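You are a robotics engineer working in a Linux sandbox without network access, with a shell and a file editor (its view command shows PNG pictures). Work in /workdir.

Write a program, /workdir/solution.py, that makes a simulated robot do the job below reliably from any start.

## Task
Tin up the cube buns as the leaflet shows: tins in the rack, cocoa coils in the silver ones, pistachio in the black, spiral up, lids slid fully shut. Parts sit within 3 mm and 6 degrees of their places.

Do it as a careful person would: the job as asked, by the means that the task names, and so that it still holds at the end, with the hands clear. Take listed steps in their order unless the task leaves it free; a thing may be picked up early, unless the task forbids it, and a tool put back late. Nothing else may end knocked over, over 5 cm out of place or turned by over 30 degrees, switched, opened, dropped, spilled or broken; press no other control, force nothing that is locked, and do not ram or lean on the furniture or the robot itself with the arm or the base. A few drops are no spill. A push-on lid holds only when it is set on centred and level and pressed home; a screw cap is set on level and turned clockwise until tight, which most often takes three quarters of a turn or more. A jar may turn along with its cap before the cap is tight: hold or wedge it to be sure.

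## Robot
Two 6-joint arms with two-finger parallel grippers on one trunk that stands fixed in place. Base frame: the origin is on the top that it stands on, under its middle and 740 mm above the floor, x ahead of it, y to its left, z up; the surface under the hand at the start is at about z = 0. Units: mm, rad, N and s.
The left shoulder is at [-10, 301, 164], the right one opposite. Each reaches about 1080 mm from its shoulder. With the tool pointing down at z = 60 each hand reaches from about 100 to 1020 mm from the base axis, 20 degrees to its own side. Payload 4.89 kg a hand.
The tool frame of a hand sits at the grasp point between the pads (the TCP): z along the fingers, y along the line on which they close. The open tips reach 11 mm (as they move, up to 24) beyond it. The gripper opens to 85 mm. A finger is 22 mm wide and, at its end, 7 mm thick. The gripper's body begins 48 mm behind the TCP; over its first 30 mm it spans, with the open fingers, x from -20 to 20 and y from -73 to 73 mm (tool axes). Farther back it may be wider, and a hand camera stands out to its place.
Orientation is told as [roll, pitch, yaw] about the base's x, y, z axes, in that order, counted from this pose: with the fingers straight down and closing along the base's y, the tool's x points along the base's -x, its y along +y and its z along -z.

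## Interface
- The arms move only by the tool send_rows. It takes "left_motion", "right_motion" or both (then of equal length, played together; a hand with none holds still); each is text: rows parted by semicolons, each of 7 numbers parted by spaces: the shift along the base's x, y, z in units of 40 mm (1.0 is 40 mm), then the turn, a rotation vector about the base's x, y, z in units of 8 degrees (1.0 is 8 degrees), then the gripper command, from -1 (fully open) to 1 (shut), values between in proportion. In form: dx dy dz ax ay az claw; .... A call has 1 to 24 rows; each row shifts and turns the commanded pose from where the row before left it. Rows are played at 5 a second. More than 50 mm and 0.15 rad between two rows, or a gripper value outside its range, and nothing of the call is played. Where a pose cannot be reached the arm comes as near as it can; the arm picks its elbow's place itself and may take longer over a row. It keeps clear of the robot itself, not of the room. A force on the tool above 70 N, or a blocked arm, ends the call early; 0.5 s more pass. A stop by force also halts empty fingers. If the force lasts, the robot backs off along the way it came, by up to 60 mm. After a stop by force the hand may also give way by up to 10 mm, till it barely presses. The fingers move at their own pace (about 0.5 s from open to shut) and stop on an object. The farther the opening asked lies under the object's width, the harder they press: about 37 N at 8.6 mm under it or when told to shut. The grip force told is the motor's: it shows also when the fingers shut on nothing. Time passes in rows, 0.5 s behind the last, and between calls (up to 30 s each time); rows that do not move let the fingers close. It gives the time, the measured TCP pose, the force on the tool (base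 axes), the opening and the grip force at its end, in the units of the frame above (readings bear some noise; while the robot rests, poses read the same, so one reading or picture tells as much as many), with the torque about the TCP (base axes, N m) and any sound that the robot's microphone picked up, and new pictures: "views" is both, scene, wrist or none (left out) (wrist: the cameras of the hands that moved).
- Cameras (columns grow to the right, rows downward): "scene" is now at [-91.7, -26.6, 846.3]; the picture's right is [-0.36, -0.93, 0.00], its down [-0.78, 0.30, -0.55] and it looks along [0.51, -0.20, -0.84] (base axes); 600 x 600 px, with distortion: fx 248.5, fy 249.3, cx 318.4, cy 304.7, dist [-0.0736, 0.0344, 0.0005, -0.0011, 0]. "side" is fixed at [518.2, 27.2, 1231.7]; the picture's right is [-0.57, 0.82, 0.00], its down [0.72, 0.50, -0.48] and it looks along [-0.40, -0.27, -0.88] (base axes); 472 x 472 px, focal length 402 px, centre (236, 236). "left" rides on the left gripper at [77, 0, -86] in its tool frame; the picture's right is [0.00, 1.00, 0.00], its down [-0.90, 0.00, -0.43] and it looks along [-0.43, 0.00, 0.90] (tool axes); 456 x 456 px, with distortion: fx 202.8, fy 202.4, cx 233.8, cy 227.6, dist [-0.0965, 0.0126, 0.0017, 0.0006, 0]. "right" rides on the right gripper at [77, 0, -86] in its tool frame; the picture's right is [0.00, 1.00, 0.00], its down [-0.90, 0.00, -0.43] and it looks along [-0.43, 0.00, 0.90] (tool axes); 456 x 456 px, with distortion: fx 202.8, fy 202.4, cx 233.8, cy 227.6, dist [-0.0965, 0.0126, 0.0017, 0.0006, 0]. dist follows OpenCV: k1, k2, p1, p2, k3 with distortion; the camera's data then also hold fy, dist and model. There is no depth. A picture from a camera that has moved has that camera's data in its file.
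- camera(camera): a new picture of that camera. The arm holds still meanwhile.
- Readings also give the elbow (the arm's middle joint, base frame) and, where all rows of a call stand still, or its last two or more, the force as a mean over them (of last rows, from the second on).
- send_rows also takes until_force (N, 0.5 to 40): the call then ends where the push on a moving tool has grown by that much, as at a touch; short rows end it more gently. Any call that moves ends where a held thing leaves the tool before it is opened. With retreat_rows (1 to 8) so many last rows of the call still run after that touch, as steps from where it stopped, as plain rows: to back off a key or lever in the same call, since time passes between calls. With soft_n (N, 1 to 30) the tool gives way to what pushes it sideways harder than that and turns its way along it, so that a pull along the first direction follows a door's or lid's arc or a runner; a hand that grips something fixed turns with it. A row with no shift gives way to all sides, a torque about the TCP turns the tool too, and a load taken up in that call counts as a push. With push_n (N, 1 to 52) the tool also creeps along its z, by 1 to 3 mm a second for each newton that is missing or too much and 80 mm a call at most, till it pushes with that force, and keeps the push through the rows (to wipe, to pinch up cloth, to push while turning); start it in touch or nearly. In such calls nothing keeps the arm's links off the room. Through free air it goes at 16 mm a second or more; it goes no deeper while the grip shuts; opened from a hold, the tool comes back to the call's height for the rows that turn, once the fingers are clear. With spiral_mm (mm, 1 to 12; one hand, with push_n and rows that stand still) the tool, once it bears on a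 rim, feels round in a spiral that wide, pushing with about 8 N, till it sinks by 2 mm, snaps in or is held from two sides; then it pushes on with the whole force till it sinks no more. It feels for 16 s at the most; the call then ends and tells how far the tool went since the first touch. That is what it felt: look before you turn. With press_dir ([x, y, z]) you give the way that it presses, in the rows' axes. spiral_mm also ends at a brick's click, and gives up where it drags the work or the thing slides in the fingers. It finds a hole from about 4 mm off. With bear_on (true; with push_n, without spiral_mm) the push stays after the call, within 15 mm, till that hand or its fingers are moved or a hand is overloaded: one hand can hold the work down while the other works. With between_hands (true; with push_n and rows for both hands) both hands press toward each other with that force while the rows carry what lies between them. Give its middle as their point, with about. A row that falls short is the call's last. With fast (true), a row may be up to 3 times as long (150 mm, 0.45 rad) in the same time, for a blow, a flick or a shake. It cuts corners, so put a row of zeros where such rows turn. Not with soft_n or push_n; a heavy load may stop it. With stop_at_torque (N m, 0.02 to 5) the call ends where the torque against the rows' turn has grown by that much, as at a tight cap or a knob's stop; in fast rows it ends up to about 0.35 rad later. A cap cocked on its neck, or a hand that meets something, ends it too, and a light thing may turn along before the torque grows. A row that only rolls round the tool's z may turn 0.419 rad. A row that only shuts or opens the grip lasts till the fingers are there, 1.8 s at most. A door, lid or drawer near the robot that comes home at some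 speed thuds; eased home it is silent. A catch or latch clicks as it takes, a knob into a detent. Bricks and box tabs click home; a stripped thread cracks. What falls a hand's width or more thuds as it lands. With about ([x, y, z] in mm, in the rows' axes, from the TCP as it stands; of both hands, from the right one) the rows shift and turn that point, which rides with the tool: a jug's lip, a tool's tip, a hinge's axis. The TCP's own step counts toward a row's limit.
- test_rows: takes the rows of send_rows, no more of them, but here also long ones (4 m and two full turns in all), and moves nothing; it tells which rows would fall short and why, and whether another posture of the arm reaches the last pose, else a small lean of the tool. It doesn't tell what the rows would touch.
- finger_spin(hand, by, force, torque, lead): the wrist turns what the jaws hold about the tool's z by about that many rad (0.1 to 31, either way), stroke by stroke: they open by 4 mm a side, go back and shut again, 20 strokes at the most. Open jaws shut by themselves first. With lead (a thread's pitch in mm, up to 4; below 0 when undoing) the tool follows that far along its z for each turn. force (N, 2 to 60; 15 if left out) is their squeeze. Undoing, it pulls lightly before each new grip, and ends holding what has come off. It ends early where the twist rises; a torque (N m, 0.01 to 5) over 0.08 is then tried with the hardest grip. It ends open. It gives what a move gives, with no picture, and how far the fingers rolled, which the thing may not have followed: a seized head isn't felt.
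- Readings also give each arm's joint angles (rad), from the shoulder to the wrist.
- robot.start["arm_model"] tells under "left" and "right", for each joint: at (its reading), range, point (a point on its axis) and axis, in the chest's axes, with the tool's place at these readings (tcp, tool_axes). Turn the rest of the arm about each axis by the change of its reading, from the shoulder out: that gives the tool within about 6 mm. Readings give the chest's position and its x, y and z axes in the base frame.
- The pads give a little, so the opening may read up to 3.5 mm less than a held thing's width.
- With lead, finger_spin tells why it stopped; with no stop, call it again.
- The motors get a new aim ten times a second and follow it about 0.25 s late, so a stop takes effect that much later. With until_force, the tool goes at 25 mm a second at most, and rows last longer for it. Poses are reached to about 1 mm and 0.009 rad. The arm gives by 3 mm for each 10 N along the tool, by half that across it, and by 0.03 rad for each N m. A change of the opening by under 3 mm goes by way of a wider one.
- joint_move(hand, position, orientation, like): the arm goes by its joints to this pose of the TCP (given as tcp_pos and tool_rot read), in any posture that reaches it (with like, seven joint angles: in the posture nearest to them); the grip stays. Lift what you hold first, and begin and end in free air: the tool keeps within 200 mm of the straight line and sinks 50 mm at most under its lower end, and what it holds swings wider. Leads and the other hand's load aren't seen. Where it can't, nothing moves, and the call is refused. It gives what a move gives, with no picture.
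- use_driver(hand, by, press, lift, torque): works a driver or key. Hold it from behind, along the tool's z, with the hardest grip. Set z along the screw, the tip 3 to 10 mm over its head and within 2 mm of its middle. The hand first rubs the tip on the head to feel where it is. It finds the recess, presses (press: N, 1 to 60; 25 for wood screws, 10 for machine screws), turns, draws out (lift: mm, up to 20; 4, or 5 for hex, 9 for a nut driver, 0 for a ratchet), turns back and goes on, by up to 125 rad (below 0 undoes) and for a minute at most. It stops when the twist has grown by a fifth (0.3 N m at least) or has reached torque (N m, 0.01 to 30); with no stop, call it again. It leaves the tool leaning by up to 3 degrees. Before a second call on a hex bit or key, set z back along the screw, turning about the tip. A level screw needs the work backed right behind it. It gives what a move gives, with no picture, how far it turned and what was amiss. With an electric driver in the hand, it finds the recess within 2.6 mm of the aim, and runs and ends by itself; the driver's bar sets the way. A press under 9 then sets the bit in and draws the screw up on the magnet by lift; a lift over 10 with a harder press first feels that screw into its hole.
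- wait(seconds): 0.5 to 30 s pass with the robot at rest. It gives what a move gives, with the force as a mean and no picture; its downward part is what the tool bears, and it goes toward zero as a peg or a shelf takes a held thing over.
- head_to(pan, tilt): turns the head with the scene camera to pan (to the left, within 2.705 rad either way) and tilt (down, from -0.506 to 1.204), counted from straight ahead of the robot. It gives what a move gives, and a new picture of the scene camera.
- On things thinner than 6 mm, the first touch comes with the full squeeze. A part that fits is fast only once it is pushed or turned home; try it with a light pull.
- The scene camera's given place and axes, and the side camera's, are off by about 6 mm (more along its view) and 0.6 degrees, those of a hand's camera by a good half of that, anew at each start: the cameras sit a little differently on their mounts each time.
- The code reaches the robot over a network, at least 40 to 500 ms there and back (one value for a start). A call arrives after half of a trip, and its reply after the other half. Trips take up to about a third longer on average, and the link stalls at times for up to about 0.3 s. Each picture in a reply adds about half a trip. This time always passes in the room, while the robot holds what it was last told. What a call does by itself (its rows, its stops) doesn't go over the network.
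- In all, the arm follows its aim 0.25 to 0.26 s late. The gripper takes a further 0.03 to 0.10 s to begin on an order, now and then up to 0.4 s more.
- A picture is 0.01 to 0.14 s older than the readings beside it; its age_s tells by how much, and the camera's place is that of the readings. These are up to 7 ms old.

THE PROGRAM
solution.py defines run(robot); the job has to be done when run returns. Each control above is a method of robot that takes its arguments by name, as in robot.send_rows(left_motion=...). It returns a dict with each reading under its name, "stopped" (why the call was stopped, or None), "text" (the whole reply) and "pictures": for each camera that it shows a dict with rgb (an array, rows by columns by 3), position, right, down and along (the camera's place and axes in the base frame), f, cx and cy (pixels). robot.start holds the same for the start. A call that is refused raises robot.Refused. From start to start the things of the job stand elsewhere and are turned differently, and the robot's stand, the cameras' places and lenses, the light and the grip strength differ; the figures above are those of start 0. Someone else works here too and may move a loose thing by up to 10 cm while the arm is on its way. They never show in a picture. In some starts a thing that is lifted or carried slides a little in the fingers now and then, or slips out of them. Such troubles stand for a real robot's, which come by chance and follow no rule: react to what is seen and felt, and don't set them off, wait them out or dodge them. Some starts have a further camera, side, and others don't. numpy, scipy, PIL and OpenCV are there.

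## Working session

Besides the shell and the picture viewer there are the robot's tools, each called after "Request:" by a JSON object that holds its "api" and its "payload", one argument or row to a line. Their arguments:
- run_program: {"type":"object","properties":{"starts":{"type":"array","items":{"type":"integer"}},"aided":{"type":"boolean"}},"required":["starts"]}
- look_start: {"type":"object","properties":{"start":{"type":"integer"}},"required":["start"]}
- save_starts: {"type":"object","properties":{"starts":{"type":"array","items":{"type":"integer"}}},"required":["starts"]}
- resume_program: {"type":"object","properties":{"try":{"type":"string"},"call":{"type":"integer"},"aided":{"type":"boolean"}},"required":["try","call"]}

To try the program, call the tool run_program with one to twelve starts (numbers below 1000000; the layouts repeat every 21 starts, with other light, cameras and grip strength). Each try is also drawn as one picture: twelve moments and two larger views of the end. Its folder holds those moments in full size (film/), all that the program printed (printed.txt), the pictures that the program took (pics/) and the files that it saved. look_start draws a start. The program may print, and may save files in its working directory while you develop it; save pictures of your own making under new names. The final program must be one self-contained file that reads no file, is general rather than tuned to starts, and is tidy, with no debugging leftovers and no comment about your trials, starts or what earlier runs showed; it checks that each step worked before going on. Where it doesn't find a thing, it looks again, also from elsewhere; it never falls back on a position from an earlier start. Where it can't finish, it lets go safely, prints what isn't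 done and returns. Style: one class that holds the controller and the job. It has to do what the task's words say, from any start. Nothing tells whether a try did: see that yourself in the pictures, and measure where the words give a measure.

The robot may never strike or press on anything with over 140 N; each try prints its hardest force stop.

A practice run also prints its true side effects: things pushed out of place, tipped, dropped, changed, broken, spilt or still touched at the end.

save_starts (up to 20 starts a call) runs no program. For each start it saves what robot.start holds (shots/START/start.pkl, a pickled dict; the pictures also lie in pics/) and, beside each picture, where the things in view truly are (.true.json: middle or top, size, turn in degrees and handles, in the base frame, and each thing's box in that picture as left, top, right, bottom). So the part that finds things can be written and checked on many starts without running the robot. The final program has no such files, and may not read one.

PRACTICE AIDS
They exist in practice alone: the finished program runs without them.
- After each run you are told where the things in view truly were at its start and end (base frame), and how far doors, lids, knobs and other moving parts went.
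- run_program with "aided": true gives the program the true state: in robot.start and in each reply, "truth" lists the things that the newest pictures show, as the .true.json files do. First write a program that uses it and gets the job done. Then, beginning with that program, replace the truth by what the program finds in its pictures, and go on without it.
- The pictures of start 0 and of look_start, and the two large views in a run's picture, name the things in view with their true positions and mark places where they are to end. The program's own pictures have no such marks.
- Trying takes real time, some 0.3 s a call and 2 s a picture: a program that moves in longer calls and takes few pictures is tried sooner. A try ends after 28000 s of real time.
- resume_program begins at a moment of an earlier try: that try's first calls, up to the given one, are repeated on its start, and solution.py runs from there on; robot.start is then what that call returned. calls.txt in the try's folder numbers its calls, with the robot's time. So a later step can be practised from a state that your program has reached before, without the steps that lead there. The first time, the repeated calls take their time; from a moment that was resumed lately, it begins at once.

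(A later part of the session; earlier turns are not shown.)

```bash
cd /workdir && sed -n 760,1090p buns.py
```

```text
            return True
        before = self.rack.pose
        score = self.fit(self.assembly(), views, (3, 3, 0, 0, 0, 1), 4)
        if score < self.rack_score or max(size(((self.rack.pose - before) @ slot)[:3, 3]) for slot in SLOTS) < within:
            self.move_rack(before)
        self.rack_lost = score < self.rack_score
        return not self.rack_lost

    def look_at_rack(self, count=None):
        return self.look_from([self.rack.pose @ at(x, y, 140, yaw) @ DOWN for x, y, yaw in RACK_VIEWS], 140, count)

    def regain_rack(self):
        """Find the rack anew; if it had not moved after all, ask less of its looks from now on."""
        before = self.rack.pose
        if not self.find_rack(self.survey(self.hand)):
            self.move_rack(before)
        self.follow_rack(self.look_at_rack(3))
        if size(change(before, self.rack.pose)[0]) < 3:
            self.rack_score *= 0.8
        self.rack_lost = False

    def find_spots(self, views):
        """Bare places on the table where a part can be put down."""
        low = np.array([60.0, -520.0])
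        field, seen = self.level_edges(views, 0, low, (160, 416))
        clutter = cv2.dilate(cv2.blur(np.hypot(*field), (5, 5)) + (seen < 1), cv2.getStructuringElement(cv2.MORPH_ELLIPSE, (45, 45)))
        for cell in sorted(product(range(24, 140, 6), range(24, 396, 6)), key=lambda cell: clutter[cell]):
            spot = low + np.multiply(cell, CELL)
            if clutter[cell] < 0.25 and all(size(spot - other) > 70 for other in self.spots):
                self.spots.append(spot)

    def illusory(self, part, views):
        """Whether a part fits the views only by chance: sunk in the table, refuted before, or made of the edges of other things."""
        refuted = sum(size(centre(part) - point) < 20 for point in self.illusions) > 1
        witnesses = sum(len(self.visible(part, view)[0]) > 8 for view in views)
        if grounded(part.kind, part.pose)[2, 3] > part.pose[2, 3] + 6 or tilt(part.pose) > 30 and (refuted or witnesses < 2):
            return True
        borrowed = []
        for view in views:
            mask = np.zeros_like(view.clear)
            for thing in [thing for thing in self.things if thing.kind in OPAQUE] + [part]:
                middle, half = self.visible(thing, view)
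                lines = self.pixels(view, np.stack([middle - half, middle, middle + half], 1))
                if thing is not part:
                    cv2.polylines(mask, list(lines.round().astype(np.int32)), False, 1, 4)
                elif len(lines):
                    borrowed += list(self.sample(mask, lines).min(1))
        return np.mean(borrowed or [1]) > 0.45

    def discover(self, kind, views, low, high, rests, guesses=()):
        """Add the missing parts of a kind that the views show between two corners or near some guessed poses."""
        found = []
        for pose in self.candidates(kind, rests, views, low, high, 9 - len(self.parts(kind))) + list(guesses):
            part = Record(kind=kind, pose=pose, slot=None, sort=None)
            near = self.nearest(views, centre(part))
            part.score = self.locate(part, near)
            part.evidence = (part.score - 0.5) * sum(len(self.visible(part, view)[0]) for view in near)
            red, green, blue = self.tint(part, near)
            part.light = (red + green + blue) / 3
            if kind == "coil":
                part.sort = int(green > red)
            coloured = kind != "coil" or 0.12 < green - red and blue < green or -0.6 < green - red < -0.22
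            if part.score > self.believable(part) and coloured and not self.illusory(part, near):
                found.append(part)
        found = [part for part in found if not any(other.evidence > part.evidence and self.overlap(part, other) for other in found)]
        new, missing = [], [sort for sort in (0, 1) for _ in range(2 - sum(part.sort == sort for part in self.parts(kind)))]
        for part in sorted(found, key=lambda part: -part.score):
            others = self.parts(kind)
            if len(others) < 4 and not any(self.overlap(part, other) for other in others) \
                    and (part.sort is None or sum(other.sort == part.sort for other in others) < 2):
                self.things.append(part)
                new.append(part)
        if kind == "tin":
            for sort, tin in zip(missing, sorted(new, key=lambda tin: -tin.light)):
                tin.sort = sort if len(new) == len(missing) else int(tin.light < -1.1)

    def overlap(self, part, other):
        return size((centre(part) - centre(other)) * (1, 1, 0.5)) < 28

    def rests(self, kind, *heights, ways=RESTS):
        return [(at(z=z) @ grounded(kind, about(MIDDLE[kind], turn)), yaws) for z in heights for turn, yaws in ways[kind]]

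    def rack_guesses(self, kind, point):
        """Poses in which a tin or a lid that fell near a point may lie in or on its slot."""
        seats = [self.seat(kind, slot) for slot in self.open_slots(kind)]
        if kind == "tin":
            ways = [at(), at(z=25)] + [at(yaw=side + corner) @ at(x, 0, z) @ turned(y=lean) @ at(z=-28, yaw=spin + corner)
                                       for corner, x, z, lean in ((0, 0, 39, 35), (45, 8, 47, 50))
                                       for side, spin in product(range(0, 360, 90), (0, 90))]
        else:
            ways = [at(0, y, z) for y, z in product(range(0, 60, 6), (0, 5)) if kind == "lid"]
        return [seat @ way for seat in seats if size(seat[:2, 3] - point[:2]) < 110 for way in ways]

    def seek(self, kind, point):
        """Look for a part that isn't where it was: nearby first, then on and in the rack, then all over the table."""
        def missing():
            return len(self.parts(kind)) + len(self.askew) * (kind == "coil") < 4

        self.read = self.robot.wait(seconds=1)
        views = self.look_round(point, 180, ((0, 0), (120, 0), (50, 100), (50, -100)), 4)
        if not self.follow_rack(views, 1):
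            self.regain_rack()
        self.discover(kind, views, point[:2] - 220, point[:2] + 220, self.rests(kind, 2), self.rack_guesses(kind, point))
        tins = sorted((tin for tin in self.parts("tin") if tin.slot is not None), key=lambda tin: size(centre(tin) - point))
        for tin in tins if kind == "coil" else ():
            if missing() and tin.slot not in self.askew and not self.filling("lid", tin.slot):
                self.bed(tin.slot)
        if missing():
            self.discover(kind, views, point[:2] - 150, point[:2] + 150, self.rests(kind, 12, 28, 42, 58))
        if missing():
            self.discover(kind, views, point[:2] - 150, point[:2] + 150, self.rests(kind, 2, ways=LEANS))
        for hand in (self.hand, HANDS[self.hand == "left"]):
            if missing():
                self.discover(kind, self.survey(hand, 50), (-30, -850), (680, 850), self.rests(kind, 2))

    def explore(self):
        """Find the rack, calibrate the cameras on it, and find everything else."""
        far, close = [], []
        for hand in HANDS:
            far += self.survey(hand)
            self.find_leaflets(far)
            if not close and not self.find_rack(far):
                far += self.survey(hand, 50)
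                if not self.find_rack(far):
                    raise RuntimeError("the rack was not found")
            close += self.look_at_rack()
            for reach in (7, 2):
                self.fit([self.rack], far + close, SLIDING, reach, mount_play=MOUNT_PLAY)
            self.sharpness[hand] *= np.clip(self.fit([self.rack], [v for v in far + close if v.hand == hand], FIXED, 1), 0.6, 1.3)
        for kind in KINDS:
            self.discover(kind, far, (-60, -850), (680, 850), self.rests(kind, 2 * (kind == "coil"))[:1])
        self.find_spots(far)
        self.spots += [centre(part)[:2] for kind in KINDS for part in self.parts(kind) if abs(part.pose[2, 3]) < 1]

    # ---------------------------------------------------------------- Planning

    def grips(self, part):
        """Ways to hold an upright part: the tool's pose on it, the openings round it and a cost."""
        if part.kind == "tin":
            holds = [(0, 32, (0, 180), 70, 56, 0), (0, 34, (90, 270), 76, 64, 70), (-27, 36, (0, 180), 16, 2, 60), (27, 36, (0, 180), 16, 2, 60)]
        elif part.kind == "coil":
            holds = [(0, 17, range(0, 360, 30), 58, 42, 0)]
        else:
            holds = [(-30, 9.5, (0, 180), 18, 3, 0), (0, 1.5, (90, 270), 80, 70, 50)]
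        grips = []
        for (y, tips, yaws, wide, width, cost), lean in product(holds, (0, -15, 15, -30, 30, -45, 45, -60, 60)):
            sine, cosine, tip = np.sin(np.radians(lean)), np.cos(np.radians(lean)), tip_reach(width)
            extra = abs(lean) * (part.kind == "coil")
            z = tips - extra / 6 + tip * cosine + 11 * abs(sine)
            grips += [Record(pose=at(0, y, z, yaw) @ at(x=0.6 * tip * sine) @ DOWN @ turned(y=lean), wide=wide, width=width, play=2.5,
                             cost=cost + abs(lean) + extra + 60 * (abs(lean) > 45)) for yaw in yaws if width > 2 or abs(lean) < 40]
        return grips

    def strain(self, hand, pose, gap, skip, least=0.0):
        """Cost of a tool pose by reach, wrist roll and room; infinite where it won't do."""
        (bearing, radius), roll = self.bearing(hand, pose), abs(self.roll(hand, pose))
        if not 150 < radius < 905 or roll > 168:
            return np.inf
        across = at(yaw=bearing)[:3, 1]
        link = np.cross(pose[:3, 2], across)
        wrist = apply(pose, (0, 0, -WRIST))
        joint = wrist - WRIST_LINK * link / size(link)
        points = np.r_[apply(pose, hand_points(gap)), [wrist, joint, joint + SIDE[hand] * WRIST_OFFSET * across]]
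        bulge = np.r_[np.zeros(len(points) - 3), [WRIST_RADIUS] * 3]
        rooms = self.room(points, skip) - bulge
        room = rooms.min()
        if room < least or (points[:, 2] - 1.6 * bulge).min() < 1:
            return np.inf
        failures = sum(h == hand and size((old - pose)[:2, 3]) < 20 and abs(old - pose)[:3, :3].max() < 0.2 for h, old in self.spoiled)
        crowding = max(0, 260 - size(pose[:2, 3] - self.base[HANDS[hand == "left"]]))
        return (max(0, 290 - radius) / 3 + max(0, radius - 840) / 3 + max(0, roll - 110) / 4 + roll / 40 + crowding / 2
                + 4 * max(0, 8 - room) + 0.6 * max(0, 30 - room) + 2.5 * max(0, 30 - rooms[-3:].min()) + 40 * failures)

    def seat(self, kind, slot):
        """Pose in which a part arrives at a slot."""
        if kind == "tin":
            return self.rack.pose @ SLOTS[slot]
        return self.filling("tin", slot).pose @ (at(z=RIM - 15) if kind == "coil" else at(0, LID_START, LID_FOOT))

    def plans(self, part, grips, goals, known):
        """Ways for either hand to carry a part to one of the goals: (pose, slot, turn in the slot, cost)."""
        plans = []
        for hand, grip in product(HANDS, grips):
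            pick = part.pose @ grip.pose
            cost = grip.cost + self.strain(hand, pick, grip.wide, [part]) + 25 * (hand != self.hand)
            for goal, slot, spin, extra in goals if np.isfinite(cost) else ():
                place = goal @ at(yaw=spin) @ grip.pose
                key = hand, (place.round(1) + 0.0).tobytes()
                if key not in known:
                    skip = [part] + [thing for thing in self.things if slot is not None and thing.slot == slot]
                    known[key] = self.strain(hand, place, grip.width + 8, skip)
                if np.isfinite(known[key]):
                    plans.append(Record(part=part, hand=hand, grip=grip, pick=pick, place=place, goal=goal, slot=slot, spin=spin,
                                        cost=cost + known[key] + extra, held=inverse(grip.pose)))
        return plans

    def direct_plans(self, part, known):
        spins = {"tin": (0, 180), "coil": range(0, 360, 30), "lid": (0,)}[part.kind]
        return self.plans(part, self.grips(part), [(self.seat(part.kind, slot), slot, spin, 0) for slot in self.open_slots(part.kind)
                                                   if part.sort in (None, slot % 2) for spin in spins], known)

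    def table_goals(self, part, pose, count):
        """A part tilted as in the pose, set down with any turn on the free spots nearest to the rack or the part."""
        spots = [spot for spot in self.spots if self.room([(*spot, 20)], [part])[0] > 55]
        spots.sort(key=lambda spot: size(spot - centre(part)[:2]) + size(spot - centre(self.rack)[:2]))
        pose = grounded(part.kind, at(*-apply(pose, MIDDLE[part.kind])) @ pose)
        return [at(*spot, yaw=yaw) @ pose for spot in spots[:count] for yaw in range(0, 360, 30)]

    def relay_plans(self, part, known):
        """Ways to put a part down where it is easier to take to a slot."""
        goals, before = [], part.pose
        for part.pose in self.table_goals(part, at(), 8):
            goals.append((part.pose, None, 0, 100 + min([plan.cost for plan in self.direct_plans(part, known)], default=np.inf)))
        part.pose = before
        return self.plans(part, self.grips(part), [goal for goal in goals if np.isfinite(goal[3])], known)

    def pinches(self, part):
        """Ways to hold a tumbled part from above, with the fingers closing on a line that is about level."""
        grips = []
        for (frame, width, cost), side, lean in product(PINCHES[part.kind], (0, 180), np.arange(0, 360, 7.5)):
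            pose = frame @ at(yaw=side) @ DOWN @ turned(y=lean)
            pick = part.pose @ pose
            tips = apply(pose, [(x, y * (width / 2 + 1), 7) for x, y in product((-11, 0, 11), (-1, 1))])
            if tilt(pick @ DOWN) < 70 and abs(pick[2, 1]) < (0.2 if part.kind == "coil" else 0.65) \
                    and self.unhidden(-1e5 * pose[:3, 2], tips, at(), OPAQUE[part.kind]).all():
                grips.append(Record(pose=pose @ at(z=7 - tip_reach(width)), wide=min(OPEN, 1.2 * width + 8), width=width, play=6,
                                    cost=cost + 100 * abs(pick[2, 1])))
        return grips

    def righting_plans(self, part, turning):
        """Ways to put a tumbled part down on a free spot, as it is or turned towards upright; a lid falls flat from half way."""
        now, is_lid = tilt(part.pose), part.kind == "lid"
        angle = turning * (now - min(now / 2, 45 if is_lid else 15) if now < 120 else 105 if is_lid else 90)
        plans = []
        for grip in self.pinches(part):
            pick = part.pose @ grip.pose
            for axis in np.outer((1, -1), pick[:3, 1] * (1, 1, 0)) if now > 150 else [-split(part.pose)[0]]:
                turn = turned(*angle * axis / size(axis))
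                lean = max(tilt(pick @ DOWN), tilt(turn @ pick @ DOWN))
                if lean < 48 + angle / 4:
                    goals = self.table_goals(part, turn @ part.pose, 6)
                    plans += self.plans(part, [grip], [(goal, None, 0, lean + tilt(goal)) for goal in goals], {})
        return plans

    def pouring_plans(self, slot):
        """Ways to take a tin from its pocket and tip it out low over a bare spot, so that a rolling coil stays within reach."""
        def stray(goal):
            end = apply(goal, (0, 0, 400))[:2]
            return size(end - np.clip(end, (170, -400), (450, 400))) / 3

        tin = self.filling("tin", slot)
        grips = [grip for grip in self.grips(tin) if grip.width == 56]
        goals = [(at(z=z) @ goal, None, 0, 2 * z + stray(goal)) for sign, z in product((1, -1), (5, 20, 40))
                 for goal in self.table_goals(tin, turned(y=sign * POURING), 12)]
        plans = self.plans(tin, grips, goals, {})
        for plan in plans:
            plan.slot = slot
        return plans

    def on_rack(self, part):
        return part.slot is None and (abs(apply(inverse(self.rack.pose), centre(part))[:2]) < (195, 65)).all()

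    def high(self, plan):
        """Height of the tool at which the part in it clears the rack and all that is or may be on it."""
        part, grip = plan.part, plan.grip.pose[:3, 3]
        others = [thing for thing in self.things if thing.kind in KINDS and thing is not part]
        lift = 120 if len(others) < 11 or any(map(self.on_rack, others)) else 100 if part.kind == "lid" else 80
        return lift + max(grip[2], size(grip - MIDDLE[part.kind]) + 35 * (tilt(part.pose) > 30))

    def first_reachable(self, plans):
        """The cheapest plan that the robot says it can reach; plans of like cost are tried hand by hand."""
        known, hand = {}, self.hand
        for plan in sorted(plans, key=lambda plan: (plan.cost // 60, plan.hand != hand, plan.cost)):
            keys = [(plan.hand, (pose.round(1) + 0.0).tobytes()) for pose in (plan.pick, plan.place)]
            if len(known) < 150 and all(known.get(key, True) for key in keys):
                self.use(plan.hand)
                for key, pose in zip(keys, (plan.pick, plan.place)):
                    if key not in known:
                        known[key] = self.reachable(pose, self.high(plan))
                    if not known[key]:
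                        self.spoiled.append((plan.hand, pose))
                        break
                else:
                    return plan
        return None

    def open_slots(self, kind):
        """Slots that wait for a part of this kind."""
        earlier = KINDS[:KINDS.index(kind)]
        return [slot for slot in range(4) if not self.filling(kind, slot) and all(self.filling(other, slot) for other in earlier)
                and slot not in self.askew]

    def choose(self, kind):
        """The easiest next step with a part of this kind; one that lies on the rack comes first."""
        loose = [part for part in self.parts(kind) if part.slot is None
                 and any(part.sort in (None, slot % 2) for slot in self.open_slots(kind))]
        for parts in ([part for part in loose if self.on_rack(part)], loose):
            upright, known = [part for part in parts if tilt(part.pose) < 30], {}
            direct = [plan for part in upright for plan in self.direct_plans(part, known)]
            plan = (self.first_reachable([plan for plan in direct if plan.cost < 130])
                    or self.first_reachable([plan for plan in direct if plan.cost >= 130]
                                            + [plan for part in upright for plan in self.relay_plans(part, known)]))
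            for turning in (True, False):
                plan = plan or self.first_reachable([plan for part in parts if tilt(part.pose) >= 30
                                                     for plan in self.righting_plans(part, turning)])
            if plan:
                return plan
        return None

    # ---------------------------------------------------------------- Handling

    def inspect(self, plan):
        """Look at the part closely from two places and end over it; returns whether it is where it was thought to be."""
        part, high = plan.part, max(self.high(plan), plan.pick[2, 3] + 60)
        hover = self.ascent(plan.pick, high)[-1]
        ahead = at(yaw=split(hover @ DOWN)[1])
        shifts = [apply(ahead, shift) for shift in ((80, 0, 10), (30, 70, 10), (30, -70, 10), (-50, 0, 20), (0, 45, 20), (0, -45, 20))]
        views = self.look_at_end(part) if part.kind != "lid" and 60 < tilt(part.pose) < 120 else []
        views += self.look_from([at(*shift) @ hover for shift in shifts], high, 1)
        self.travel(hover, high, gap=OPEN)
        views.append(self.look())
        least = self.believable(part) * (0.9 if tilt(part.pose) > 30 else 1)
        return self.locate(part, views) > least and (len(self.visible(part, views[-1])[0]) < 10
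                                                     or self.fit([part], views[-1:], FIXED, 1) > 0.8 * least)

    def runner(self, lid):
        """The tin on whose flanges a lid lies, if there is one."""
        for tin in self.parts("tin"):
            local = inverse(tin.pose) @ lid.pose
            if tin.slot is not None and (abs(local[:3, 3] - (0, -20, LID_FOOT)) < (8, 38, 9)).all() and size(change(at(), local)[1]) < 15:
                return tin
```

```bash
cd /workdir && sed -n 1090,1410p buns.py
```

```text
                return tin
        return None

    def holding(self, plan):
        return self.gap[self.hand] < plan.grip.width and abs(self.width() - plan.grip.width) < plan.grip.play + 1 and self.width() > 0.8

    def grasp(self, plan):
        """Take hold of a part from above and lift it."""
        part, grip = plan.part, plan.grip
        plan.pick = part.pose @ grip.pose
        *between, top = self.ascent(plan.pick, max(plan.pick[2, 3] + 30, self.aim[self.hand][2, 3] - 25))
        self.go(top, gap=grip.wide, rest=1)
        why = self.settle(*between, plan.pick, within=1.5)
        if why and size(change(self.tool(self.hand), plan.pick)[0]) > grip.play + 1.5:
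            raise RuntimeError(why)
        self.go(gap=grip.width - (6 if part.kind == "coil" else 11), rest=1)
        if not self.holding(plan):
            self.go(gap=grip.wide, rest=1)
            raise RuntimeError("the fingers did not close on the part")
        tin = part.kind == "lid" and self.runner(part)
        if tin:
            back = LID_START - 12 - (inverse(tin.pose) @ part.pose)[1, 3]
            self.go(at(*back * tin.pose[:3, 1]) @ self.aim[self.hand], step=4, until_force=12)
        self.go(*self.ascent(self.aim[self.hand], max(self.high(plan), plan.pick[2, 3] + 30)), step=25)

    def check_hold(self, plan):
        """See how the part sits in the fingers by now, and that the rack is still in its place."""
        part, view = plan.part, self.look()
        gripped = view.tool @ inverse(plan.grip.pose)

        def slide(pose):
            return (pose @ plan.grip.pose - view.tool)[:3, 3]

        def doubt(pose):
            x, y, z = slide(pose)
            return 0.02 * np.hypot(np.hypot(x, y), max(0, z - 2)) + (0 if part.kind == "lid" else 0.012) * max(0, -z)

        swings, play = ((0,), SLIPPING) if part.kind == "coil" else ((0, 7, -7), SWINGING)
        guesses = [at(z=-z) @ view.tool @ turned(y=swing) @ inverse(plan.grip.pose) for z, swing in product((-4, 0, 4, 8, 12), swings)]
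        self.fit_best(part, guesses, [view], play, doubt, axes=view.tool)
        if part.kind == "coil":
            self.orient(part, [view])
        turn = change(part.pose, gripped)[1]
        if size(turn) < {"tin": 0, "coil": 6, "lid": 3}[part.kind]:
            part.pose = about(centre(part), turned(*turn)) @ part.pose
        score = self.fit([part], [view], SLIPPING, 2, axes=view.tool)
        if not self.holding(plan) or score < 0.75 * GOOD or size(turn) > 18 or part.kind == "lid" and slide(part.pose)[2] < -8:
            raise RuntimeError("the part has slipped")
        plan.held = inverse(view.tool) @ part.pose
        if not self.follow_rack([view], 1.5):
            raise RuntimeError("the rack has moved")

    def aim_at(self, plan, y=0.0, z=0.0):
        """Tool pose that brings the held part to its seat, or this far from it."""
        return self.seat(plan.part.kind, plan.slot) @ at(0, y, z, plan.spin) @ inverse(plan.held)

    def release(self, plan, rise=50):
        self.go(gap=plan.grip.width + 10, rest=1)
        self.go(*self.ascent(self.aim[self.hand], self.aim[self.hand][2, 3] + rise))

    def put_down(self, plan, place):
        """Lower the held part onto the table with the tool in this pose, and let go."""
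        self.hover(plan, place)
        self.follow(at(z=30) @ place, at(z=8) @ place, until_force=4)
        if self.tool(self.hand)[2, 3] > place[2, 3] + 22:
            raise RuntimeError("something is in the way")
        self.follow(at(z=-8) @ place, step=2, until_force=3)
        self.release(plan)

    def hover(self, plan, pose):
        """Carry the held part to above where it is with the tool in this pose."""
        self.travel(self.ascent(pose, max(self.high(plan), pose[2, 3] + 30))[-1], self.high(plan))

    def insert_tin(self, plan):
        self.hover(plan, self.aim_at(plan))
        for _ in range(3):
            self.check_hold(plan)
            self.go(self.aim_at(plan, z=58))
            self.settle(self.aim_at(plan, z=33))
            self.follow(self.aim_at(plan, z=-4), until_force=6)
            if self.tool(self.hand)[2, 3] < self.aim_at(plan, z=8)[2, 3]:
                return self.release(plan, 70)
            self.go(at_height(self.aim[self.hand], self.high(plan)))
        raise RuntimeError("the tin does not go into its pocket")

    def insert_coil(self, plan):
        """The fingers don't fit in beside the coil: they stop over the rim and ease open till it slides down."""
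        self.hover(plan, self.aim_at(plan))
        for _ in range(3):
            self.check_hold(plan)
            low = self.aim_at(plan)
            low = at(z=self.filling("tin", plan.slot).pose[2, 3] + RIM + 2 - apply(low, hand_points(plan.grip.width))[:, 2].min()) @ low
            self.settle(at(z=20) @ low)
            self.settle(low)
            if self.tool(self.hand)[2, 3] < low[2, 3] + 4:
                for slack in (-1.2, -0.5, 1):
                    self.follow(gap=plan.grip.width + slack, rest=3)
                    if self.read[self.hand + "_grip_force"] < 0.6:
                        break
                    self.follow(gap=plan.grip.width - 6, rest=1)
                return self.release(plan)
            self.go(at_height(self.aim[self.hand], self.high(plan)))
        raise RuntimeError("the coil does not go into its tin")

    def insert_lid(self, plan):
        """Lay the lid's lip on the near ends of the flanges and slide it along them to its stop."""
        self.hover(plan, self.aim_at(plan, y=20))
        self.follow(self.aim_at(plan, 20, 20), self.aim_at(plan, z=16), until_force=6)
        for _ in range(2):
            self.check_hold(plan)
            self.settle(self.aim_at(plan, z=4), within=0.6)
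            touched = self.shift(z=-9, step=1, until_force=2.5)
            z = self.tool(self.hand)[2, 3] - self.aim_at(plan)[2, 3] + 0.3
            if touched and abs(z) < 4:
                jammed = any(self.follow(self.aim_at(plan, y, z), step=4, until_force=6) for y in (20, 44))
                if not jammed:
                    self.follow(self.aim_at(plan, 52.5, z), step=1.5, until_force=9)
                    return self.release(plan)
            if not self.holding(plan):
                break
            self.follow(self.aim_at(plan, -8, z), step=4, until_force=12)
            self.go(self.aim_at(plan, -8, 16), self.aim_at(plan, z=16), until_force=8)
        raise RuntimeError("the lid does not slide on")

    def verify(self, part, slot):
        """Look at a tin or a lid that was put into a slot and note whether it sits there; returns whether it was seen."""
        is_lid, pocket = part.kind == "lid", self.rack.pose @ SLOTS[slot]
        self.forget(part)
        views = self.look_round(pocket[:3, 3], 140, ((10, 0), (100, 0), (50, 60), (50, -60)), 2)
        self.things.append(part)
        part.slot, part.pose = slot, self.filling("tin", slot).pose @ at(z=LID_FOOT) if is_lid else pocket
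        self.follow_rack(views)
        part.slot, seat = None, part.pose
        guesses = [seat] + [seat @ at(0, y, z) for y, z in product((-5, 0, 5), (0, 4.5)) if is_lid and (y or z)]
        score = self.fit_best(part, guesses, views, (4, 4, 3, 3, 3, 3), lambda pose: 0.006 * size(change(seat, pose)[0]))
        (x, y, z), turn = change(at(), inverse(seat) @ part.pose)
        if score > GOOD and abs(z) < 2.2 and size(turn) < 4.5 and abs(x) < 2.5 and (-1.2 < y < 3.5 if is_lid else abs(y) < 2.5):
            part.pose, part.slot = seat @ at(x, y, 0, turn[2]), slot
            if not is_lid and self.content(part, views):
                self.bed(slot)
        return score > GOOD

    def content(self, tin, views):
        """The coil that the views show in a tin, if any; it has the tin's slot if it lies flat with its spiral up."""
        coil = Record(kind="coil", pose=tin.pose @ at(z=FLOOR), slot=None)
        red, green, blue = self.tint(coil, views)
        if blue - red > 0.2:
            return None
        coil.sort = int(green > red)
        offsets = [offset for clear, offset in self.spirals(coil, coil.pose, views) if clear > 0.65]
        if offsets and np.ptp(offsets, axis=0).max() < 3:
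            top = coil.pose = coil.pose @ at(*np.mean(offsets, 0))
            if self.fit([coil], views, (1, 1, 0, 0, 0, 0), 1.5) > 0.5:
                coil.slot = tin.slot
            coil.pose = (coil.pose + top) / 2
        return coil

    def bed(self, slot):
        """Press flat and centre what lies in a tin, or note that it has to come out; returns whether anything lies there."""
        tin, presses = self.filling("tin", slot), 0
        for attempt in range(8):
            views = self.look_round(tin.pose[:3, 3], 140, ((77, 0), (25, 0), (60, 35), (60, -35)), 2)
            if not views:
                raise RuntimeError("the tin can't be looked into")
            self.forget(self.filling("coil", slot))
            self.follow_rack(views)
            self.fit([tin], views, (2, 2, 0, 0, 0, 1), 2)
            coil = self.content(tin, views)
            if not coil:
                return False
            off = (coil.pose - tin.pose)[:2, 3]
            presses += coil.slot is None
            if coil.sort != slot % 2 or presses > 2:
                break
            if coil.slot is not None and size(off) < max(1.7, 1 + 0.2 * attempt):
                self.things.append(coil)
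                return True
            self.nudge(coil, tin, off)
        self.askew.add(slot)
        return True

    def nudge(self, coil, tin, off):
        """Press a coil flat and drag it to the middle of its tin with the shut fingertips on its top."""
        top = at(*off / 2) @ tin.pose @ at(z=FLOOR + COIL_HEIGHT)
        grips = [Record(pose=at(0, 0, COIL_HEIGHT + 2 * abs(lean) / 15, yaw) @ DOWN @ turned(y=lean) @ at(z=-tip_reach(0)), cost=3 * abs(lean))
                 for yaw, lean in product(range(0, 360, 90), (0, -15, 15))]
        poses = [top @ at(z=-COIL_HEIGHT) @ grip.pose for grip in grips]
        plans = [Record(part=coil, hand=hand, grip=grip, pick=pose, place=pose,
                        cost=grip.cost + self.strain(hand, pose, 0, [tin]) + 40 * (hand != self.hand)
                        + size(change(self.aim[hand], pose)[1]) / 20) for hand, (grip, pose) in product(HANDS, zip(grips, poses))]
        plan = self.first_reachable([plan for plan in plans if np.isfinite(plan.cost)])
        if not plan:
            raise RuntimeError("the coil can't be reached in its tin")
        self.travel(at(z=45) @ plan.pick, 110, gap=0, rest=2)
        self.settle(at(z=6) @ plan.pick, within=1.5)
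        self.shift(z=-11, step=10, until_force=3)
        self.follow(push_n=4, rest=3)
        self.shift(*-off, step=0.7, push_n=4, rest=1)
        self.go(at(z=70) @ self.aim[self.hand])

    def pour(self, plan):
        """Tip the held tin out over the table, draw it back from what comes out, and right it."""
        pivot, axis = apply(plan.goal, MIDDLE["tin"]), split(plan.goal)[0] / POURING
        arc = [at(z=back / 2) @ about(pivot, turned(*-back * axis)) @ plan.place for back in np.linspace(70, 0, 15)]
        away = at(*-30 * plan.goal[:3, 2]) @ plan.place
        self.travel(arc[0], self.high(plan))
        self.go(*arc, rest=4)
        self.go(away, plan.place, away, at(z=40) @ away, rest=2)
        self.go(at(z=60) @ arc[0])

    def carry_out(self, plan):
        """Do one step; returns whether the part's place is known afterwards."""
        part, before = plan.part, plan.part.pose
        pouring = part.slot is not None
        if not self.inspect(plan):
            self.spoiled.append((plan.hand, plan.pick))
            self.illusions.append(apply(before, MIDDLE[part.kind]))
            return False
        shift, turn = change(before, part.pose)
        if size(shift) > 8 or size(turn) > 15:
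            return True
        self.askew.discard(part.slot)
        part.slot = None
        self.grasp(plan)
        if plan.slot is None:
            self.put_down(plan, plan.place)
            part.pose = plan.goal
            return False
        if pouring:
            self.pour(plan)
        getattr(self, "insert_" + part.kind)(plan)
        if part.kind != "coil":
            return self.verify(part, plan.slot)
        self.forget(part)
        return self.bed(plan.slot)

    def back_out(self, plan):
        """After a failed step: put back what is still in the hand, and rise. Returns where the part may be."""
        self.read = self.robot.wait(seconds=0.5)
        where = self.tool(self.hand)[:3, 3]
        if self.holding(plan):
            try:
                self.put_down(plan, plan.pick)
            except RuntimeError:
                if self.holding(plan):
                    self.shift(z=-self.aim[self.hand][2, 3], until_force=4)
            where = self.tool(self.hand)[:3, 3]
        if self.gap[self.hand] < plan.grip.width and self.width() > 1:
            self.follow(gap=plan.grip.width + 10, rest=1)
        self.rise(140)
        return where

    def attempt(self, plan):
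        """Carry out a plan; after trouble, back out and look for the part again."""
        try:
            if self.carry_out(plan):
                return
            where = centre(plan.part)
        except RuntimeError as trouble:
            print(f"Trouble with a {plan.part.kind}: {trouble}")
            if str(trouble) != LOST:
                self.spoiled += [(plan.hand, plan.pick), (plan.hand, plan.place)]
            where = self.back_out(plan)
        self.askew.discard(plan.part.slot)
        self.forget(plan.part)
        if self.rack_lost:
            self.regain_rack()
        self.seek(plan.part.kind, where)

    def step(self):
        """Do the next thing that is due; returns whether there was any."""
        for slot in self.askew:
            plan = self.first_reachable(self.pouring_plans(slot))
            if plan:
                self.attempt(plan)
                self.seek("coil", apply(plan.goal, (0, 0, RIM)))
                return True
        for kind in KINDS:
            if self.open_slots(kind) and self.searches[kind] < 3:
                plan = self.choose(kind)
                if plan:
                    self.attempt(plan)
                else:
                    self.searches[kind] += 1
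                    for part in self.parts(kind):
                        if part.slot is None:
                            self.illusions.append(centre(part))
                            self.forget(part)
                    self.seek(kind, centre(self.rack))
                return True
        return False

    def work(self):
        for self.hand in HANDS:
            self.rise(ABOVE_ALL + 40)
        explored = False
        for _ in range(60):
            try:
                if not explored:
                    self.explore()
                    explored = True
                if not self.step():
                    break
            except (RuntimeError, self.robot.Refused) as trouble:
                print(f"Trouble: {trouble}")
                self.rise(180)
                if not explored:
                    break
        self.rise(180)
        undone = [f"{kind} {slot + 1}" for kind in KINDS for slot in range(4) if not self.filling(kind, slot)]
        print("Not in place: " + ", ".join(undone) if undone else "All four buns are tinned up.")


def run(robot):
    Baker(robot).work()
```

```bash
cd /workdir && cp old/buns_v6.py solution.py && cat t48.py && cat t49.py && cat mkseek.py && cat off.py && cat chaos.py dev.py
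```

```text
from off import *
import collections
D=pickle.load(open('seeks.pkl','rb'))
cases=[('027_start85',100),('027_start85',109),('027_start140',103),('027_start141',124),('027_start142',100),('027_start143',124),('027_start95',30)]
for run,n,kind,pt,g in D:
    if (run,n) not in cases: continue
    e=baker(g[-1]); V=[]
    for s in g:
        v=mkview(e,s)
        if all(size(change(v.tool,o.tool)[0])>10 for o in V): V.append(v)
    S=load(run); e0=baker(S[29]); e.find_spots([mkview(e0,s) for s in S[:30] if s['tag']=='survey'])
    e.spots+=[centre(p)[:2] for k in KINDS for p in e0.parts(k) if abs(p.pose[2,3])<1]
    old=list(e.things); e.discover(kind,V,pt[:2]-220,pt[:2]+220,e.rests(kind,2),e.rack_guesses(kind,pt))
    for p in e.things:
        if any(p is o for o in old): continue
        print(run,n,kind,P(p.pose),'grips',len(e.pinches(p)))
        for share in (1,0):
            t0=time.time(); pl=e.righting_plans(p,share); b=sorted(pl,key=lambda q:q.cost)
            seen={}
            for q in b: seen.setdefault((q.hand,q.grip.width),q)
            print('  share',share,len(pl),round(time.time()-t0,1),'s',[f"{q.hand} w{q.grip.width} c{q.cost:.0f} lean {tilt(q.pick@DOWN):.0f}/{tilt(q.place@DOWN):.0f} ->t{tilt(q.goal):.0f}" for q in seen.values()][:4])
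from off import *
D=pickle.load(open('seeks.pkl','rb'))
for run,n,kind,pt,g in D:
    if (run,n)!=('027_start85',100): continue
    e=baker(g[-1]); V=[mkview(e,s) for s in g]
    old=list(e.things); e.discover(kind,V,pt[:2]-220,pt[:2]+220,e.rests(kind,2),e.rack_guesses(kind,pt))
    p=e.things[-1]; print(P(p.pose),p.pose[:3,:3])
    for t in e.things: print(t.kind,P(t.pose),t.slot)
    for gr in e.pinches(p):
        pick=p.pose@gr.pose
        if gr.width==32: print(gr.width,pick[:3,3],pick[:3,2],pick[:3,0],[round(e.strain(h,pick,gr.wide,[p]),0) for h in HANDS],e.room(apply(pick,hand_points(gr.wide)),[p]).min())
from off import *
import re
D=[]
for run in sorted(sum([glob.glob(f'runs/{a}_*') for a in sys.argv[1:]],[])):
    S=load(run[5:]); L=open(run+'/log.txt').read()
    for m in re.finditer(r'#(\d+) SEEK (\w+) \[(.*?)\]',L):
        n=int(m.group(1)); g=[]
        while n<len(S) and S[n]['tag']=='seek' and len(g)<4: g.append(S[n]); n+=1
        if g: D.append((run[5:],int(m.group(1)),m.group(2),np.array(m.group(3).split(),float),g))
pickle.dump(D,open('seeks.pkl','wb')); print(len(D))
import sys,pickle,json,time,glob
from buns import *
import buns
from mont import tile
from dev import P,NAME
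np.set_printoptions(suppress=True,precision=2,linewidth=190)
CAM=at(77,0,-86); CAM[:3,:3]=np.array([[0,1,0],[-0.9023,0,-0.4311],[-0.4311,0,0.9023]]).T
def load(run):
    S=[]; f=open(f'/workdir/runs/{run}/shots.pkl','rb')
    try:
        while 1: S.append(pickle.load(f))
    except EOFError: pass
    return S[0] if isinstance(S[0],list) else S
class Fake:
    Refused=ValueError
    def __init__(s,n=0): s.start=pickle.load(open(f'/workdir/shots/{n}/start.pkl','rb'))
    def camera(s,camera): return dict(pictures={camera:s.pic})
    def test_rows(s,**k): return dict(text='')
def baker(shot=None,n=0):
    e=Baker(Fake(n)); e.rig={h:inverse(CAM) for h in HANDS}
    if shot and 'mount' in shot:
        e.mount=dict(shot['mount']); e.sharpness=dict(shot['sharp']); e.rig=shot['rig']; e.things=[Record(**t) for t in shot['things']]
        e.rack=(e.parts('rack')+[None])[0]
    return e
def mkview(e,s):
    p=dict(s['pic']); p['rgb']=cv2.imdecode(p['png'],1); e.robot.pic=p; e.hand=s['hand']
    e.read=dict(e.read); e.read[e.hand+'_joint angles']=s['read'].get(e.hand+'_joint angles',[0]); e.read[e.hand+'_gripper_width']=s['read'].get(e.hand+'_gripper_width',85)
    v=e.look(); v.tag=s['tag']; v.truth=s.get('truth') or s['read'].get('truth'); v.rgb=p['rgb']; return v
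def draw(e,v,things,sc=2,crop=None,gamma=1,text=''):
    im=v.rgb[:,:,::-1].copy()
    if gamma!=1: im=(255*(im/255.)**gamma).astype(np.uint8)
    o=np.zeros(2)
    if crop:
        c=e.pixels(v,centre(things[0])); o=np.clip(c-crop,0,456-2*crop).astype(int); im=im[o[1]:o[1]+2*crop,o[0]:o[0]+2*crop]
    else: im=im[:370]
    im=cv2.resize(im,None,fx=sc,fy=sc,interpolation=cv2.INTER_CUBIC)
    for t in things:
        if t.kind not in MIDDLE: continue
        m,h=e.visible(t,v)
        for a,b in zip(m-h*.5,m+h*.5):
            q=(e.pixels(v,np.array([a,b]))-o+.5)*sc-.5
            cv2.line(im,tuple((q[0]*16).astype(int)),tuple((q[1]*16).astype(int)),(255,80,0),1,cv2.LINE_AA,4)
    cv2.putText(im,text,(3,14),0,.5,(255,0,255))
    return im
if __name__=='__main__':
    S=load(sys.argv[1]); sc=float(sys.argv[2]); cols=int(sys.argv[3]); idx=[]; ims=[]
    for a in sys.argv[4:]:
        if ':' in a: i,j=a.split(':'); idx+=range(int(i),min(int(j),len(S)))
        elif a.isdigit(): idx.append(int(a))
        else: idx+=[i for i,s in enumerate(S) if a in s['tag']]
    for i in idx:
        e=baker(S[min(i+1,len(S)-1)]); ims.append(draw(e,mkview(e,S[i]),[] if 'plain' in sys.argv else e.things,sc,text=f"{i} {S[i]['hand'][0]} {S[i]['tag']}"))
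    tile(ims,cols)
"""Practice only: drops parts on purpose to exercise the recovery steps."""
from dev import *
class Chaos(Dev):
    MODE='tumble'; PROB=0.5; PER=2
    def __init__(s,robot):
        super().__init__(robot)
        s.rng=np.random.default_rng(int(abs(robot.start['left_tcp_pos'][0]*10+robot.start['right_tcp_pos'][1]*1000)+1e4*abs(robot.start['pictures']['left']['cx'])))
        s.left=dict(s.PER) if isinstance(s.PER,dict) else dict.fromkeys(KINDS,s.PER)
    def grasp(s,plan):
        super().grasp(plan)
        k=plan.part.kind
        if plan.slot is None or not s.left[k] or s.rng.random()>s.PROB or getattr(s,'pouring',0): return
        s.left[k]-=1; mode=s.rng.choice(s.MODE[k])
        if mode=='tumble':
            here=s.aim[s.hand]; up=at(z=25)@here; s.follow(up)
            for _ in range(10):
                a=s.rng.uniform(45,110)*s.rng.choice([-1,1]); ax=np.array([[0,1,0],[0,1,0],[1,0,0]][s.rng.integers(3)])
                g=up@turned(*a*ax)
                if np.isfinite(s.strain(s.hand,g,OPEN,[plan.part],10)) and 'fall short' not in s.robot.test_rows(**{s.hand+'_motion':';'.join(s.rows([g],4000,180))})['text']: break
            else: return
            s.follow(g); s.follow(gap=OPEN,rest=2); s.follow(up); s.log('CHAOS tumble',k,round(a),ax)
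        else:
            goal=at_height(s.aim_at(plan,y=20*(k=='lid')),s.high(plan))
            if mode=='near': goal=at(*s.rng.normal(0,14,2))@goal
            path=s.route(goal,s.high(plan)); n=len(path) if mode=='near' else int(s.rng.integers(max(1,len(path)-5),len(path)+1))
            s.follow(*path[:n]); s.follow(*path[n:n+1],gap=OPEN); s.log('CHAOS drop',k,mode,s.tool(s.hand)[:3,3])
        raise RuntimeError(LOST)
    def pouring_plans(s,slot): s.pouring=1; return super().pouring_plans(slot)
    def choose(s,kind): s.pouring=0; return super().choose(kind)
"""Logging wrapper for development runs."""
import sys; sys.path.insert(0,'/workdir')
import importlib.util, pickle, time, traceback, shutil, os
from buns import *
import buns
cv2.setNumThreads(1)
np.set_printoptions(suppress=True,precision=1,linewidth=200)
NAME={'tin':'cube tin','coil':'dough coil','lid':'sliding lid','rack':'tin rack','leaflet':'leaflet'}
def P(p): return f"({p[0,3]:.1f},{p[1,3]:.1f},{p[2,3]:.1f} y{split(p)[1]:.0f} t{tilt(p):.0f})"
class Proxy:
    def __init__(s,robot,dev): s.r=robot; s.d=dev; s.start=robot.start; s.Refused=robot.Refused
    def __getattr__(s,k): return getattr(s.r,k)
    def camera(s,camera):
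        r=s.r.camera(camera=camera); p=dict(r['pictures'][camera]); p['png']=cv2.imencode('.png',p.pop('rgb'))[1]
        s.d.truth=r.get('truth',[])
        st=[f.name for f in traceback.extract_stack() if f.filename.endswith('buns.py')]
        tag=next((n for n in st[::-1] if n not in('look','look_from','look_round')),'')
        pickle.dump(dict(tag=tag,hand=camera,pic=p,truth=s.d.truth,read={k:v for k,v in s.d.read.items() if k not in('pictures','text','truth')},
            things=[dict(vars(t)) for t in s.d.things],mount=dict(s.d.mount),sharp=dict(s.d.sharpness),rig=s.d.rig),s.d.sf); s.d.sf.flush()
        s.d.n+=1
        return r
class Dev(Baker):
    n=0; truth=[]; depth=0; lastfit=0
    def __init__(s,robot):
        s.f=open('log.txt','w'); s.sf=open('shots.pkl','wb'); super().__init__(Proxy(robot,s))
    def log(s,*a): print(f"{s.read.get('time',0):.0f} #{s.n}",*a,file=s.f,flush=True)
    def err(s,part):
        c=[t for t in s.truth if NAME[part.kind] in t['name']]
        if not c: return ''
        m=apply(part.pose,(0,0,{'tin':28,'coil':13.7,'lid':12.7,'rack':15}[part.kind]))
        t=min(c,key=lambda t:size(m-t['centre'])); return f"ERR{m-t['centre']} tilt{t['tilt']}"
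    def fit(s,*a,**k):
        s.lastfit=super().fit(*a,**k); return s.lastfit
    def fit_best(s,*a,**k):
        s.lastfit=super().fit_best(*a,**k); return s.lastfit
    def follow(s,*a,**k):
        why=super().follow(*a,**k)
        if why:
            st=[f.name for f in traceback.extract_stack() if f.filename.endswith('buns.py')]
            s.log('    stop',st[-2:],why[:60],s.tool(s.hand)[:3,3],'F',np.array(s.read[s.hand+'_contact_force']),'w',s.width(),[v for k,v in s.read.items() if 'out of reach' in k])
        return why
    def explore(s):
        super().explore()
        s.log('EXPLORED sharp',s.sharpness,'mount',[np.r_[change(at(),m)] for m in s.mount.values()],'safe_x',round(s.safe_x),'spots',len(s.spots),'leaflets',[P(t.pose) for t in s.parts('leaflet')],'rack',P(s.rack.pose),'cpu',round(time.process_time()))
    def discover(s,kind,*a,**k):
        old=s.parts(kind); t0=time.process_time(); super().discover(kind,*a,**k)
        s.log('  discover',kind,[f"{P(p.pose)} s{p.sort} q{p.score:.2f} l{p.light:.1f} {s.err(p) if len(old)>2 else ''}" for p in s.parts(kind) if not any(p is o for o in old)],'cpu',round(time.process_time()-t0,1))
    def choose(s,kind):
        t0=time.process_time(); p=super().choose(kind)
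        if p: s.log('PLAN',kind,P(p.part.pose),'->',p.slot if p.slot is not None else P(p.goal),p.hand,'lean %.0f/%.0f'%(tilt(p.pick@DOWN),tilt(p.place@DOWN)),'w',p.grip.width,'cost',round(p.cost),'cpu',round(time.process_time()-t0,1))
        else: s.log('NO PLAN',kind)
        return p
    def locate(s,*a,**k):
        s.lastloc=super().locate(*a,**k); return s.lastloc
    def inspect(s,plan):
        b=plan.part.pose; r=super().inspect(plan); s.log('  inspect' if r else '  INSPECT FAILED',f'{s.lastloc:.2f} {s.lastfit:.2f}',P(plan.part.pose),change(b,plan.part.pose)[0],s.err(plan.part)); return r
    def follow_rack(s,views,within=0.0):
        s.pre=s.lastfit; b=s.rack.pose; s.lastfit=-1; r=super().follow_rack(views,within); s.rk=f"rack q{s.lastfit:.2f} {change(b,s.rack.pose)[0][:2]}"; return r
    def check_hold(s,plan):
        s.rk=''; s.pre=None
        try: super().check_hold(plan)
        finally:
            d=change(inverse(plan.grip.pose),inverse(s.tool(s.hand))@plan.part.pose)
            s.log('  hold q%.2f'%(s.pre or s.lastfit),*d,'w',s.width(),s.rk,s.err(plan.part),'tin '+s.err(s.filling('tin',plan.slot)) if plan.part.kind=='lid' else '')
    def verify(s,part,slot):
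        r=super().verify(part,slot); ref=s.rack.pose@SLOTS[slot] if part.kind=='tin' else s.filling('tin',slot).pose
        s.log('  verify' if r and part.slot is not None else '  VERIFY FAILED',part.kind,r,'q%.2f'%s.lastfit,*change(at(),inverse(ref)@part.pose),s.rk,s.err(part)); return r
    def nudge(s,*a): s.log('  nudge'); return super().nudge(*a)
    def content(s,tin,views):
        s.lastfit=-1; c=super().content(tin,views)
        if c: s.log('  content' if c.slot is not None else '  CONTENT ASKEW',c.sort,'q%.2f'%s.lastfit,(inverse(tin.pose)@c.pose)[:2,3],s.err(c),'tin',s.err(tin))
        return c
    def bed(s,slot):
        r=super().bed(slot)
        if not s.filling('coil',slot): s.log('  BED',slot,r,s.askew)
        return r
    def pour(s,plan): s.log('POUR',P(plan.goal),plan.hand,'lean %.0f/%.0f'%(tilt(plan.pick@DOWN),tilt(plan.place@DOWN)),'cost',round(plan.cost)); return super().pour(plan)
    def regain_rack(s): s.log('REGAIN RACK'); super().regain_rack(); s.log('  rack',P(s.rack.pose),s.rack_score,s.err(s.rack))
    def step(s):
        try: return super().step()
        except Exception as e: s.log('STEP ERROR',repr(e)); raise
    def seek(s,kind,point):
        s.log('SEEK',kind,point); super().seek(kind,point)
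        s.log('  truth',[(t['centre'],t['tilt']) for t in s.truth if NAME[kind] in t['name'] and size(np.subtract(t['centre'],point)[:2])<200])
    def back_out(s,plan): s.log('BACK OUT holding',s.holding(plan),sys.exc_info()[1]); return super().back_out(plan)
    def work(s):
        try: super().work()
        except Exception: s.log(traceback.format_exc()); raise
        finally: s.log('END cpu',round(time.process_time()))
def run(robot): Dev(robot).work()
```

```bash
cd /workdir && python mkseek.py 030 && grep -n -B6 -A3 "NO PLAN" runs/030_start170/log.txt | cut -c1-220 | head -50; grep -n -B6 -A3 "NO PLAN" runs/030_start168/log.txt | cut -c1-220 | head -40; diff <(sed -n '/def righting_plans/,/def pouring_plans/p' old/buns_v6.py) /dev/null
```

```text
77
61-535 #82   hold q0.88 [-1.4  0.7  1.3] [ 0. -0.  0.] w 41.9 rack q0.83 [ 0. -0.] ERR[ 0.6  1.  -1.6] tilt0 
62-549 #84   content 0 q0.72 [1.4 0.5] ERR[-0.1  0.7 -0.3] tilt0 tin ERR[0.4 0.1 0. ] tilt0
63-565 #84 PLAN coil (49.7,109.2,0.0 y0 t0) -> 1 left lean 0/0 w 42 cost 29 cpu 0.8
64-572 #86   inspect 0.73 0.67 (49.5,108.6,0.0 y0 t0) [-0.2 -0.6  0. ] ERR[-0.5 -0.4 -0.3] tilt0
65-584 #87   hold q0.97 [ 1.8 -0.1 -1. ] [-0.   0.   0.1] w 42.1 rack q0.75 [0. 0.] ERR[ 0.2 -0.1  1.5] tilt0 
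66-599 #89   content 1 q1.01 [0.6 0.8] ERR[ 0.2 -0.1 -0.3] tilt0 tin ERR[0.4 0.5 0. ] tilt0
67:599 #89 NO PLAN coil
68-599 #89 SEEK coil [ 254.5 -160.7   12. ]
69-611 #93   discover coil [] cpu 1.4
70-618 #95   content 0 q0.74 [1.6 0.4] ERR[-0.5  0.4 -0.3] tilt0 tin ERR[ 0.2 -0.   0. ] tilt0
--
72-627 #99   content 0 q0.71 [ 0.4 -0.8] ERR[-0.2  0.3 -0.3] tilt0 tin ERR[-0.4 -0.2  0. ] tilt0
73-633 #101   BED 3 False set()
74-633 #101   discover coil [] cpu 7.0
75-633 #101   discover coil [] cpu 2.1
76-669 #108   discover coil ['(493.5,-47.9,22.7 y2 t91) s1 q0.77 l-0.0 ERR[-0.  -1.6  1.5] tilt90'] cpu 2.9
77-669 #108   truth [([263.0, -207.0, 21.0], 0), ([266.0, -31.0, 21.0], 0), ([264.0, -117.0, 21.0], 0)]
78:669 #108 NO PLAN coil
79-669 #108 SEEK coil [ 254.8 -160.9   12. ]
80-685 #112   discover coil [] cpu 1.8
81-692 #114   content 0 q0.67 [1.7 0.8] ERR[-0.   0.3 -0.3] tilt0 tin ERR[0.2 0.  0. ] tilt0
--
87-723 #122   BED 3 False set()
88-723 #122   discover coil [] cpu 5.7
89-723 #122   discover coil [] cpu 1.8
90-760 #129   discover coil [] cpu 2.3
91-799 #136   discover coil [] cpu 1.8
92-799 #136   truth [([263.0, -205.0, 21.0], 0), ([266.0, -31.0, 21.0], 0), ([264.0, -117.0, 21.0], 0)]
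93:799 #136 NO PLAN coil
94-799 #136 SEEK coil [ 254.8 -160.5   12. ]
95-814 #140   discover coil [] cpu 1.4
96-821 #142   content 1 q0.96 [0.5 1. ] ERR[ 0.   0.1 -0.3] tilt0 tin ERR[0.1 0.6 0. ] tilt0
54-388 #76   discover coil ['(308.5,-135.8,26.0 y131 t102) s1 q0.90 l-0.2 ERR[-0.5 -1.   1.2] tilt102'] cpu 2.0
55-388 #76   truth [([292.0, -258.0, 14.0], 0), ([269.0, 8.0, 21.0], 0), ([319.0, -126.0, 22.0], 102)]
56-388 #76 PLAN coil (292.2,-258.6,0.0 y-0 t0) -> 2 right lean 0/0 w 42 cost 6 cpu 1.0
57-395 #78   inspect 0.88 0.85 (292.2,-258.1,0.0 y-0 t0) [0.  0.4 0. ] ERR[ 0.2 -0.1 -0.3] tilt0
58-406 #79   hold q0.87 [-1.2 -0.3 -0.3] [0.  0.1 0. ] w 41.7 rack q0.75 [0. 0.] ERR[-0.1  0.9 -0.1] tilt0 
59-417 #81   content 0 q0.80 [ 1.2 -0.2] ERR[ 0.1 -0.4 -0.3] tilt0 tin ERR[ 0.3 -0.1  0. ] tilt0
60:417 #81 NO PLAN coil
61-417 #81 SEEK coil [259.7 -35.4  12. ]
62-426 #85   discover coil ['(308.3,-135.5,26.6 y132 t102) s1 q0.91 l-0.1 ERR[-0.8 -0.5  1.7] tilt102'] cpu 1.6
63-426 #85   truth [([269.0, -80.0, 21.0], 0), ([269.0, 8.0, 21.0], 0), ([267.0, 98.0, 21.0], 0), ([319.0, -126.0, 22.0], 102)]
64:426 #85 NO PLAN coil
65-426 #85 SEEK coil [259.7 -35.4  12. ]
66-438 #89   discover coil [] cpu 1.7
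67-444 #91   content 0 q0.79 [ 1.2 -0.2] ERR[ 0.4 -0.4 -0.3] tilt0 tin ERR[ 0.5 -0.2  0. ] tilt0
--
70-454 #97   content 0 q0.83 [-1.4  0.6] ERR[ 0.3  0.1 -0.3] tilt0 tin ERR[-0.3 -0.3  0. ] tilt0
71-454 #97   discover coil [] cpu 6.0
72-454 #97   discover coil [] cpu 2.0
73-482 #104   discover coil [] cpu 2.1
74-512 #111   discover coil [] cpu 1.8
75-512 #111   truth [([269.0, -80.0, 21.0], 0), ([269.0, 8.0, 21.0], 0), ([267.0, 98.0, 21.0], 0), ([319.0, -126.0, 22.0], 102)]
76:512 #111 NO PLAN coil
77-512 #111 SEEK coil [259.6 -35.8  12. ]
78-524 #115   discover coil [] cpu 1.7
79-528 #117   content 0 q0.85 [ 1.3 -0. ] ERR[ 0.5 -0.9 -0.3] tilt0 tin ERR[ 0.5 -0.7  0. ] tilt0
1,23d0
<     def righting_plans(self, part):
<         """Ways to turn a tumbled part towards upright, about the level line on which the fingers close."""
<         if part.kind == "coil":
<             first = np.degrees(np.arctan2(*part.pose[1::-1, 2])) + 90
<             pinches = [(at(yaw=first + yaw)[:3, 0], 42, 0) for yaw in range(0, 180, 30 if tilt(part.pose) > 150 else 180)]
<         else:
<             pinches = zip(part.pose[:3, :2].T, *(((60, 56), (30, 0)) if part.kind == "tin" else ((70, 63), (0, 120))))
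<         angle = tilt(part.pose) - 15 if tilt(part.pose) < 120 else 105 if part.kind == "lid" else 90
<         plans = []
<         for (line, width, cost), sign in product(pinches, (1, -1)):
<             after = turned(*sign * angle * line) @ part.pose
<             if abs(line[2]) < 0.35 and tilt(after) < tilt(part.pose) - 0.6 * angle:
<                 grips = []
<                 for share, side in product((0.3, 0.4, 0.5, 0.6, 0.7), (1, -1)):
<                     pose = at(*centre(part)) @ turned(*-sign * share * angle * line)
<                     ahead = np.cross(side * line, -UP) / size(line[:2])
<                     pose[:3, :3] = pose[:3, :3] @ np.transpose([ahead, side * line, np.cross(ahead, side * line)])
<                     grips.append(Record(pose=inverse(part.pose) @ pose @ at(z=7 - tip_reach(width)), wide=min(OPEN, width + 18), width=width,
<                                         play=6, cost=cost + abs(share - 0.5) * angle + tilt(after)))
<                 plans += self.plans(part, grips, [(goal, None, 0, 0) for goal in self.table_goals(part, after, 6)], {})
<         return plans
< 
<     def pouring_plans(self, slot):
```

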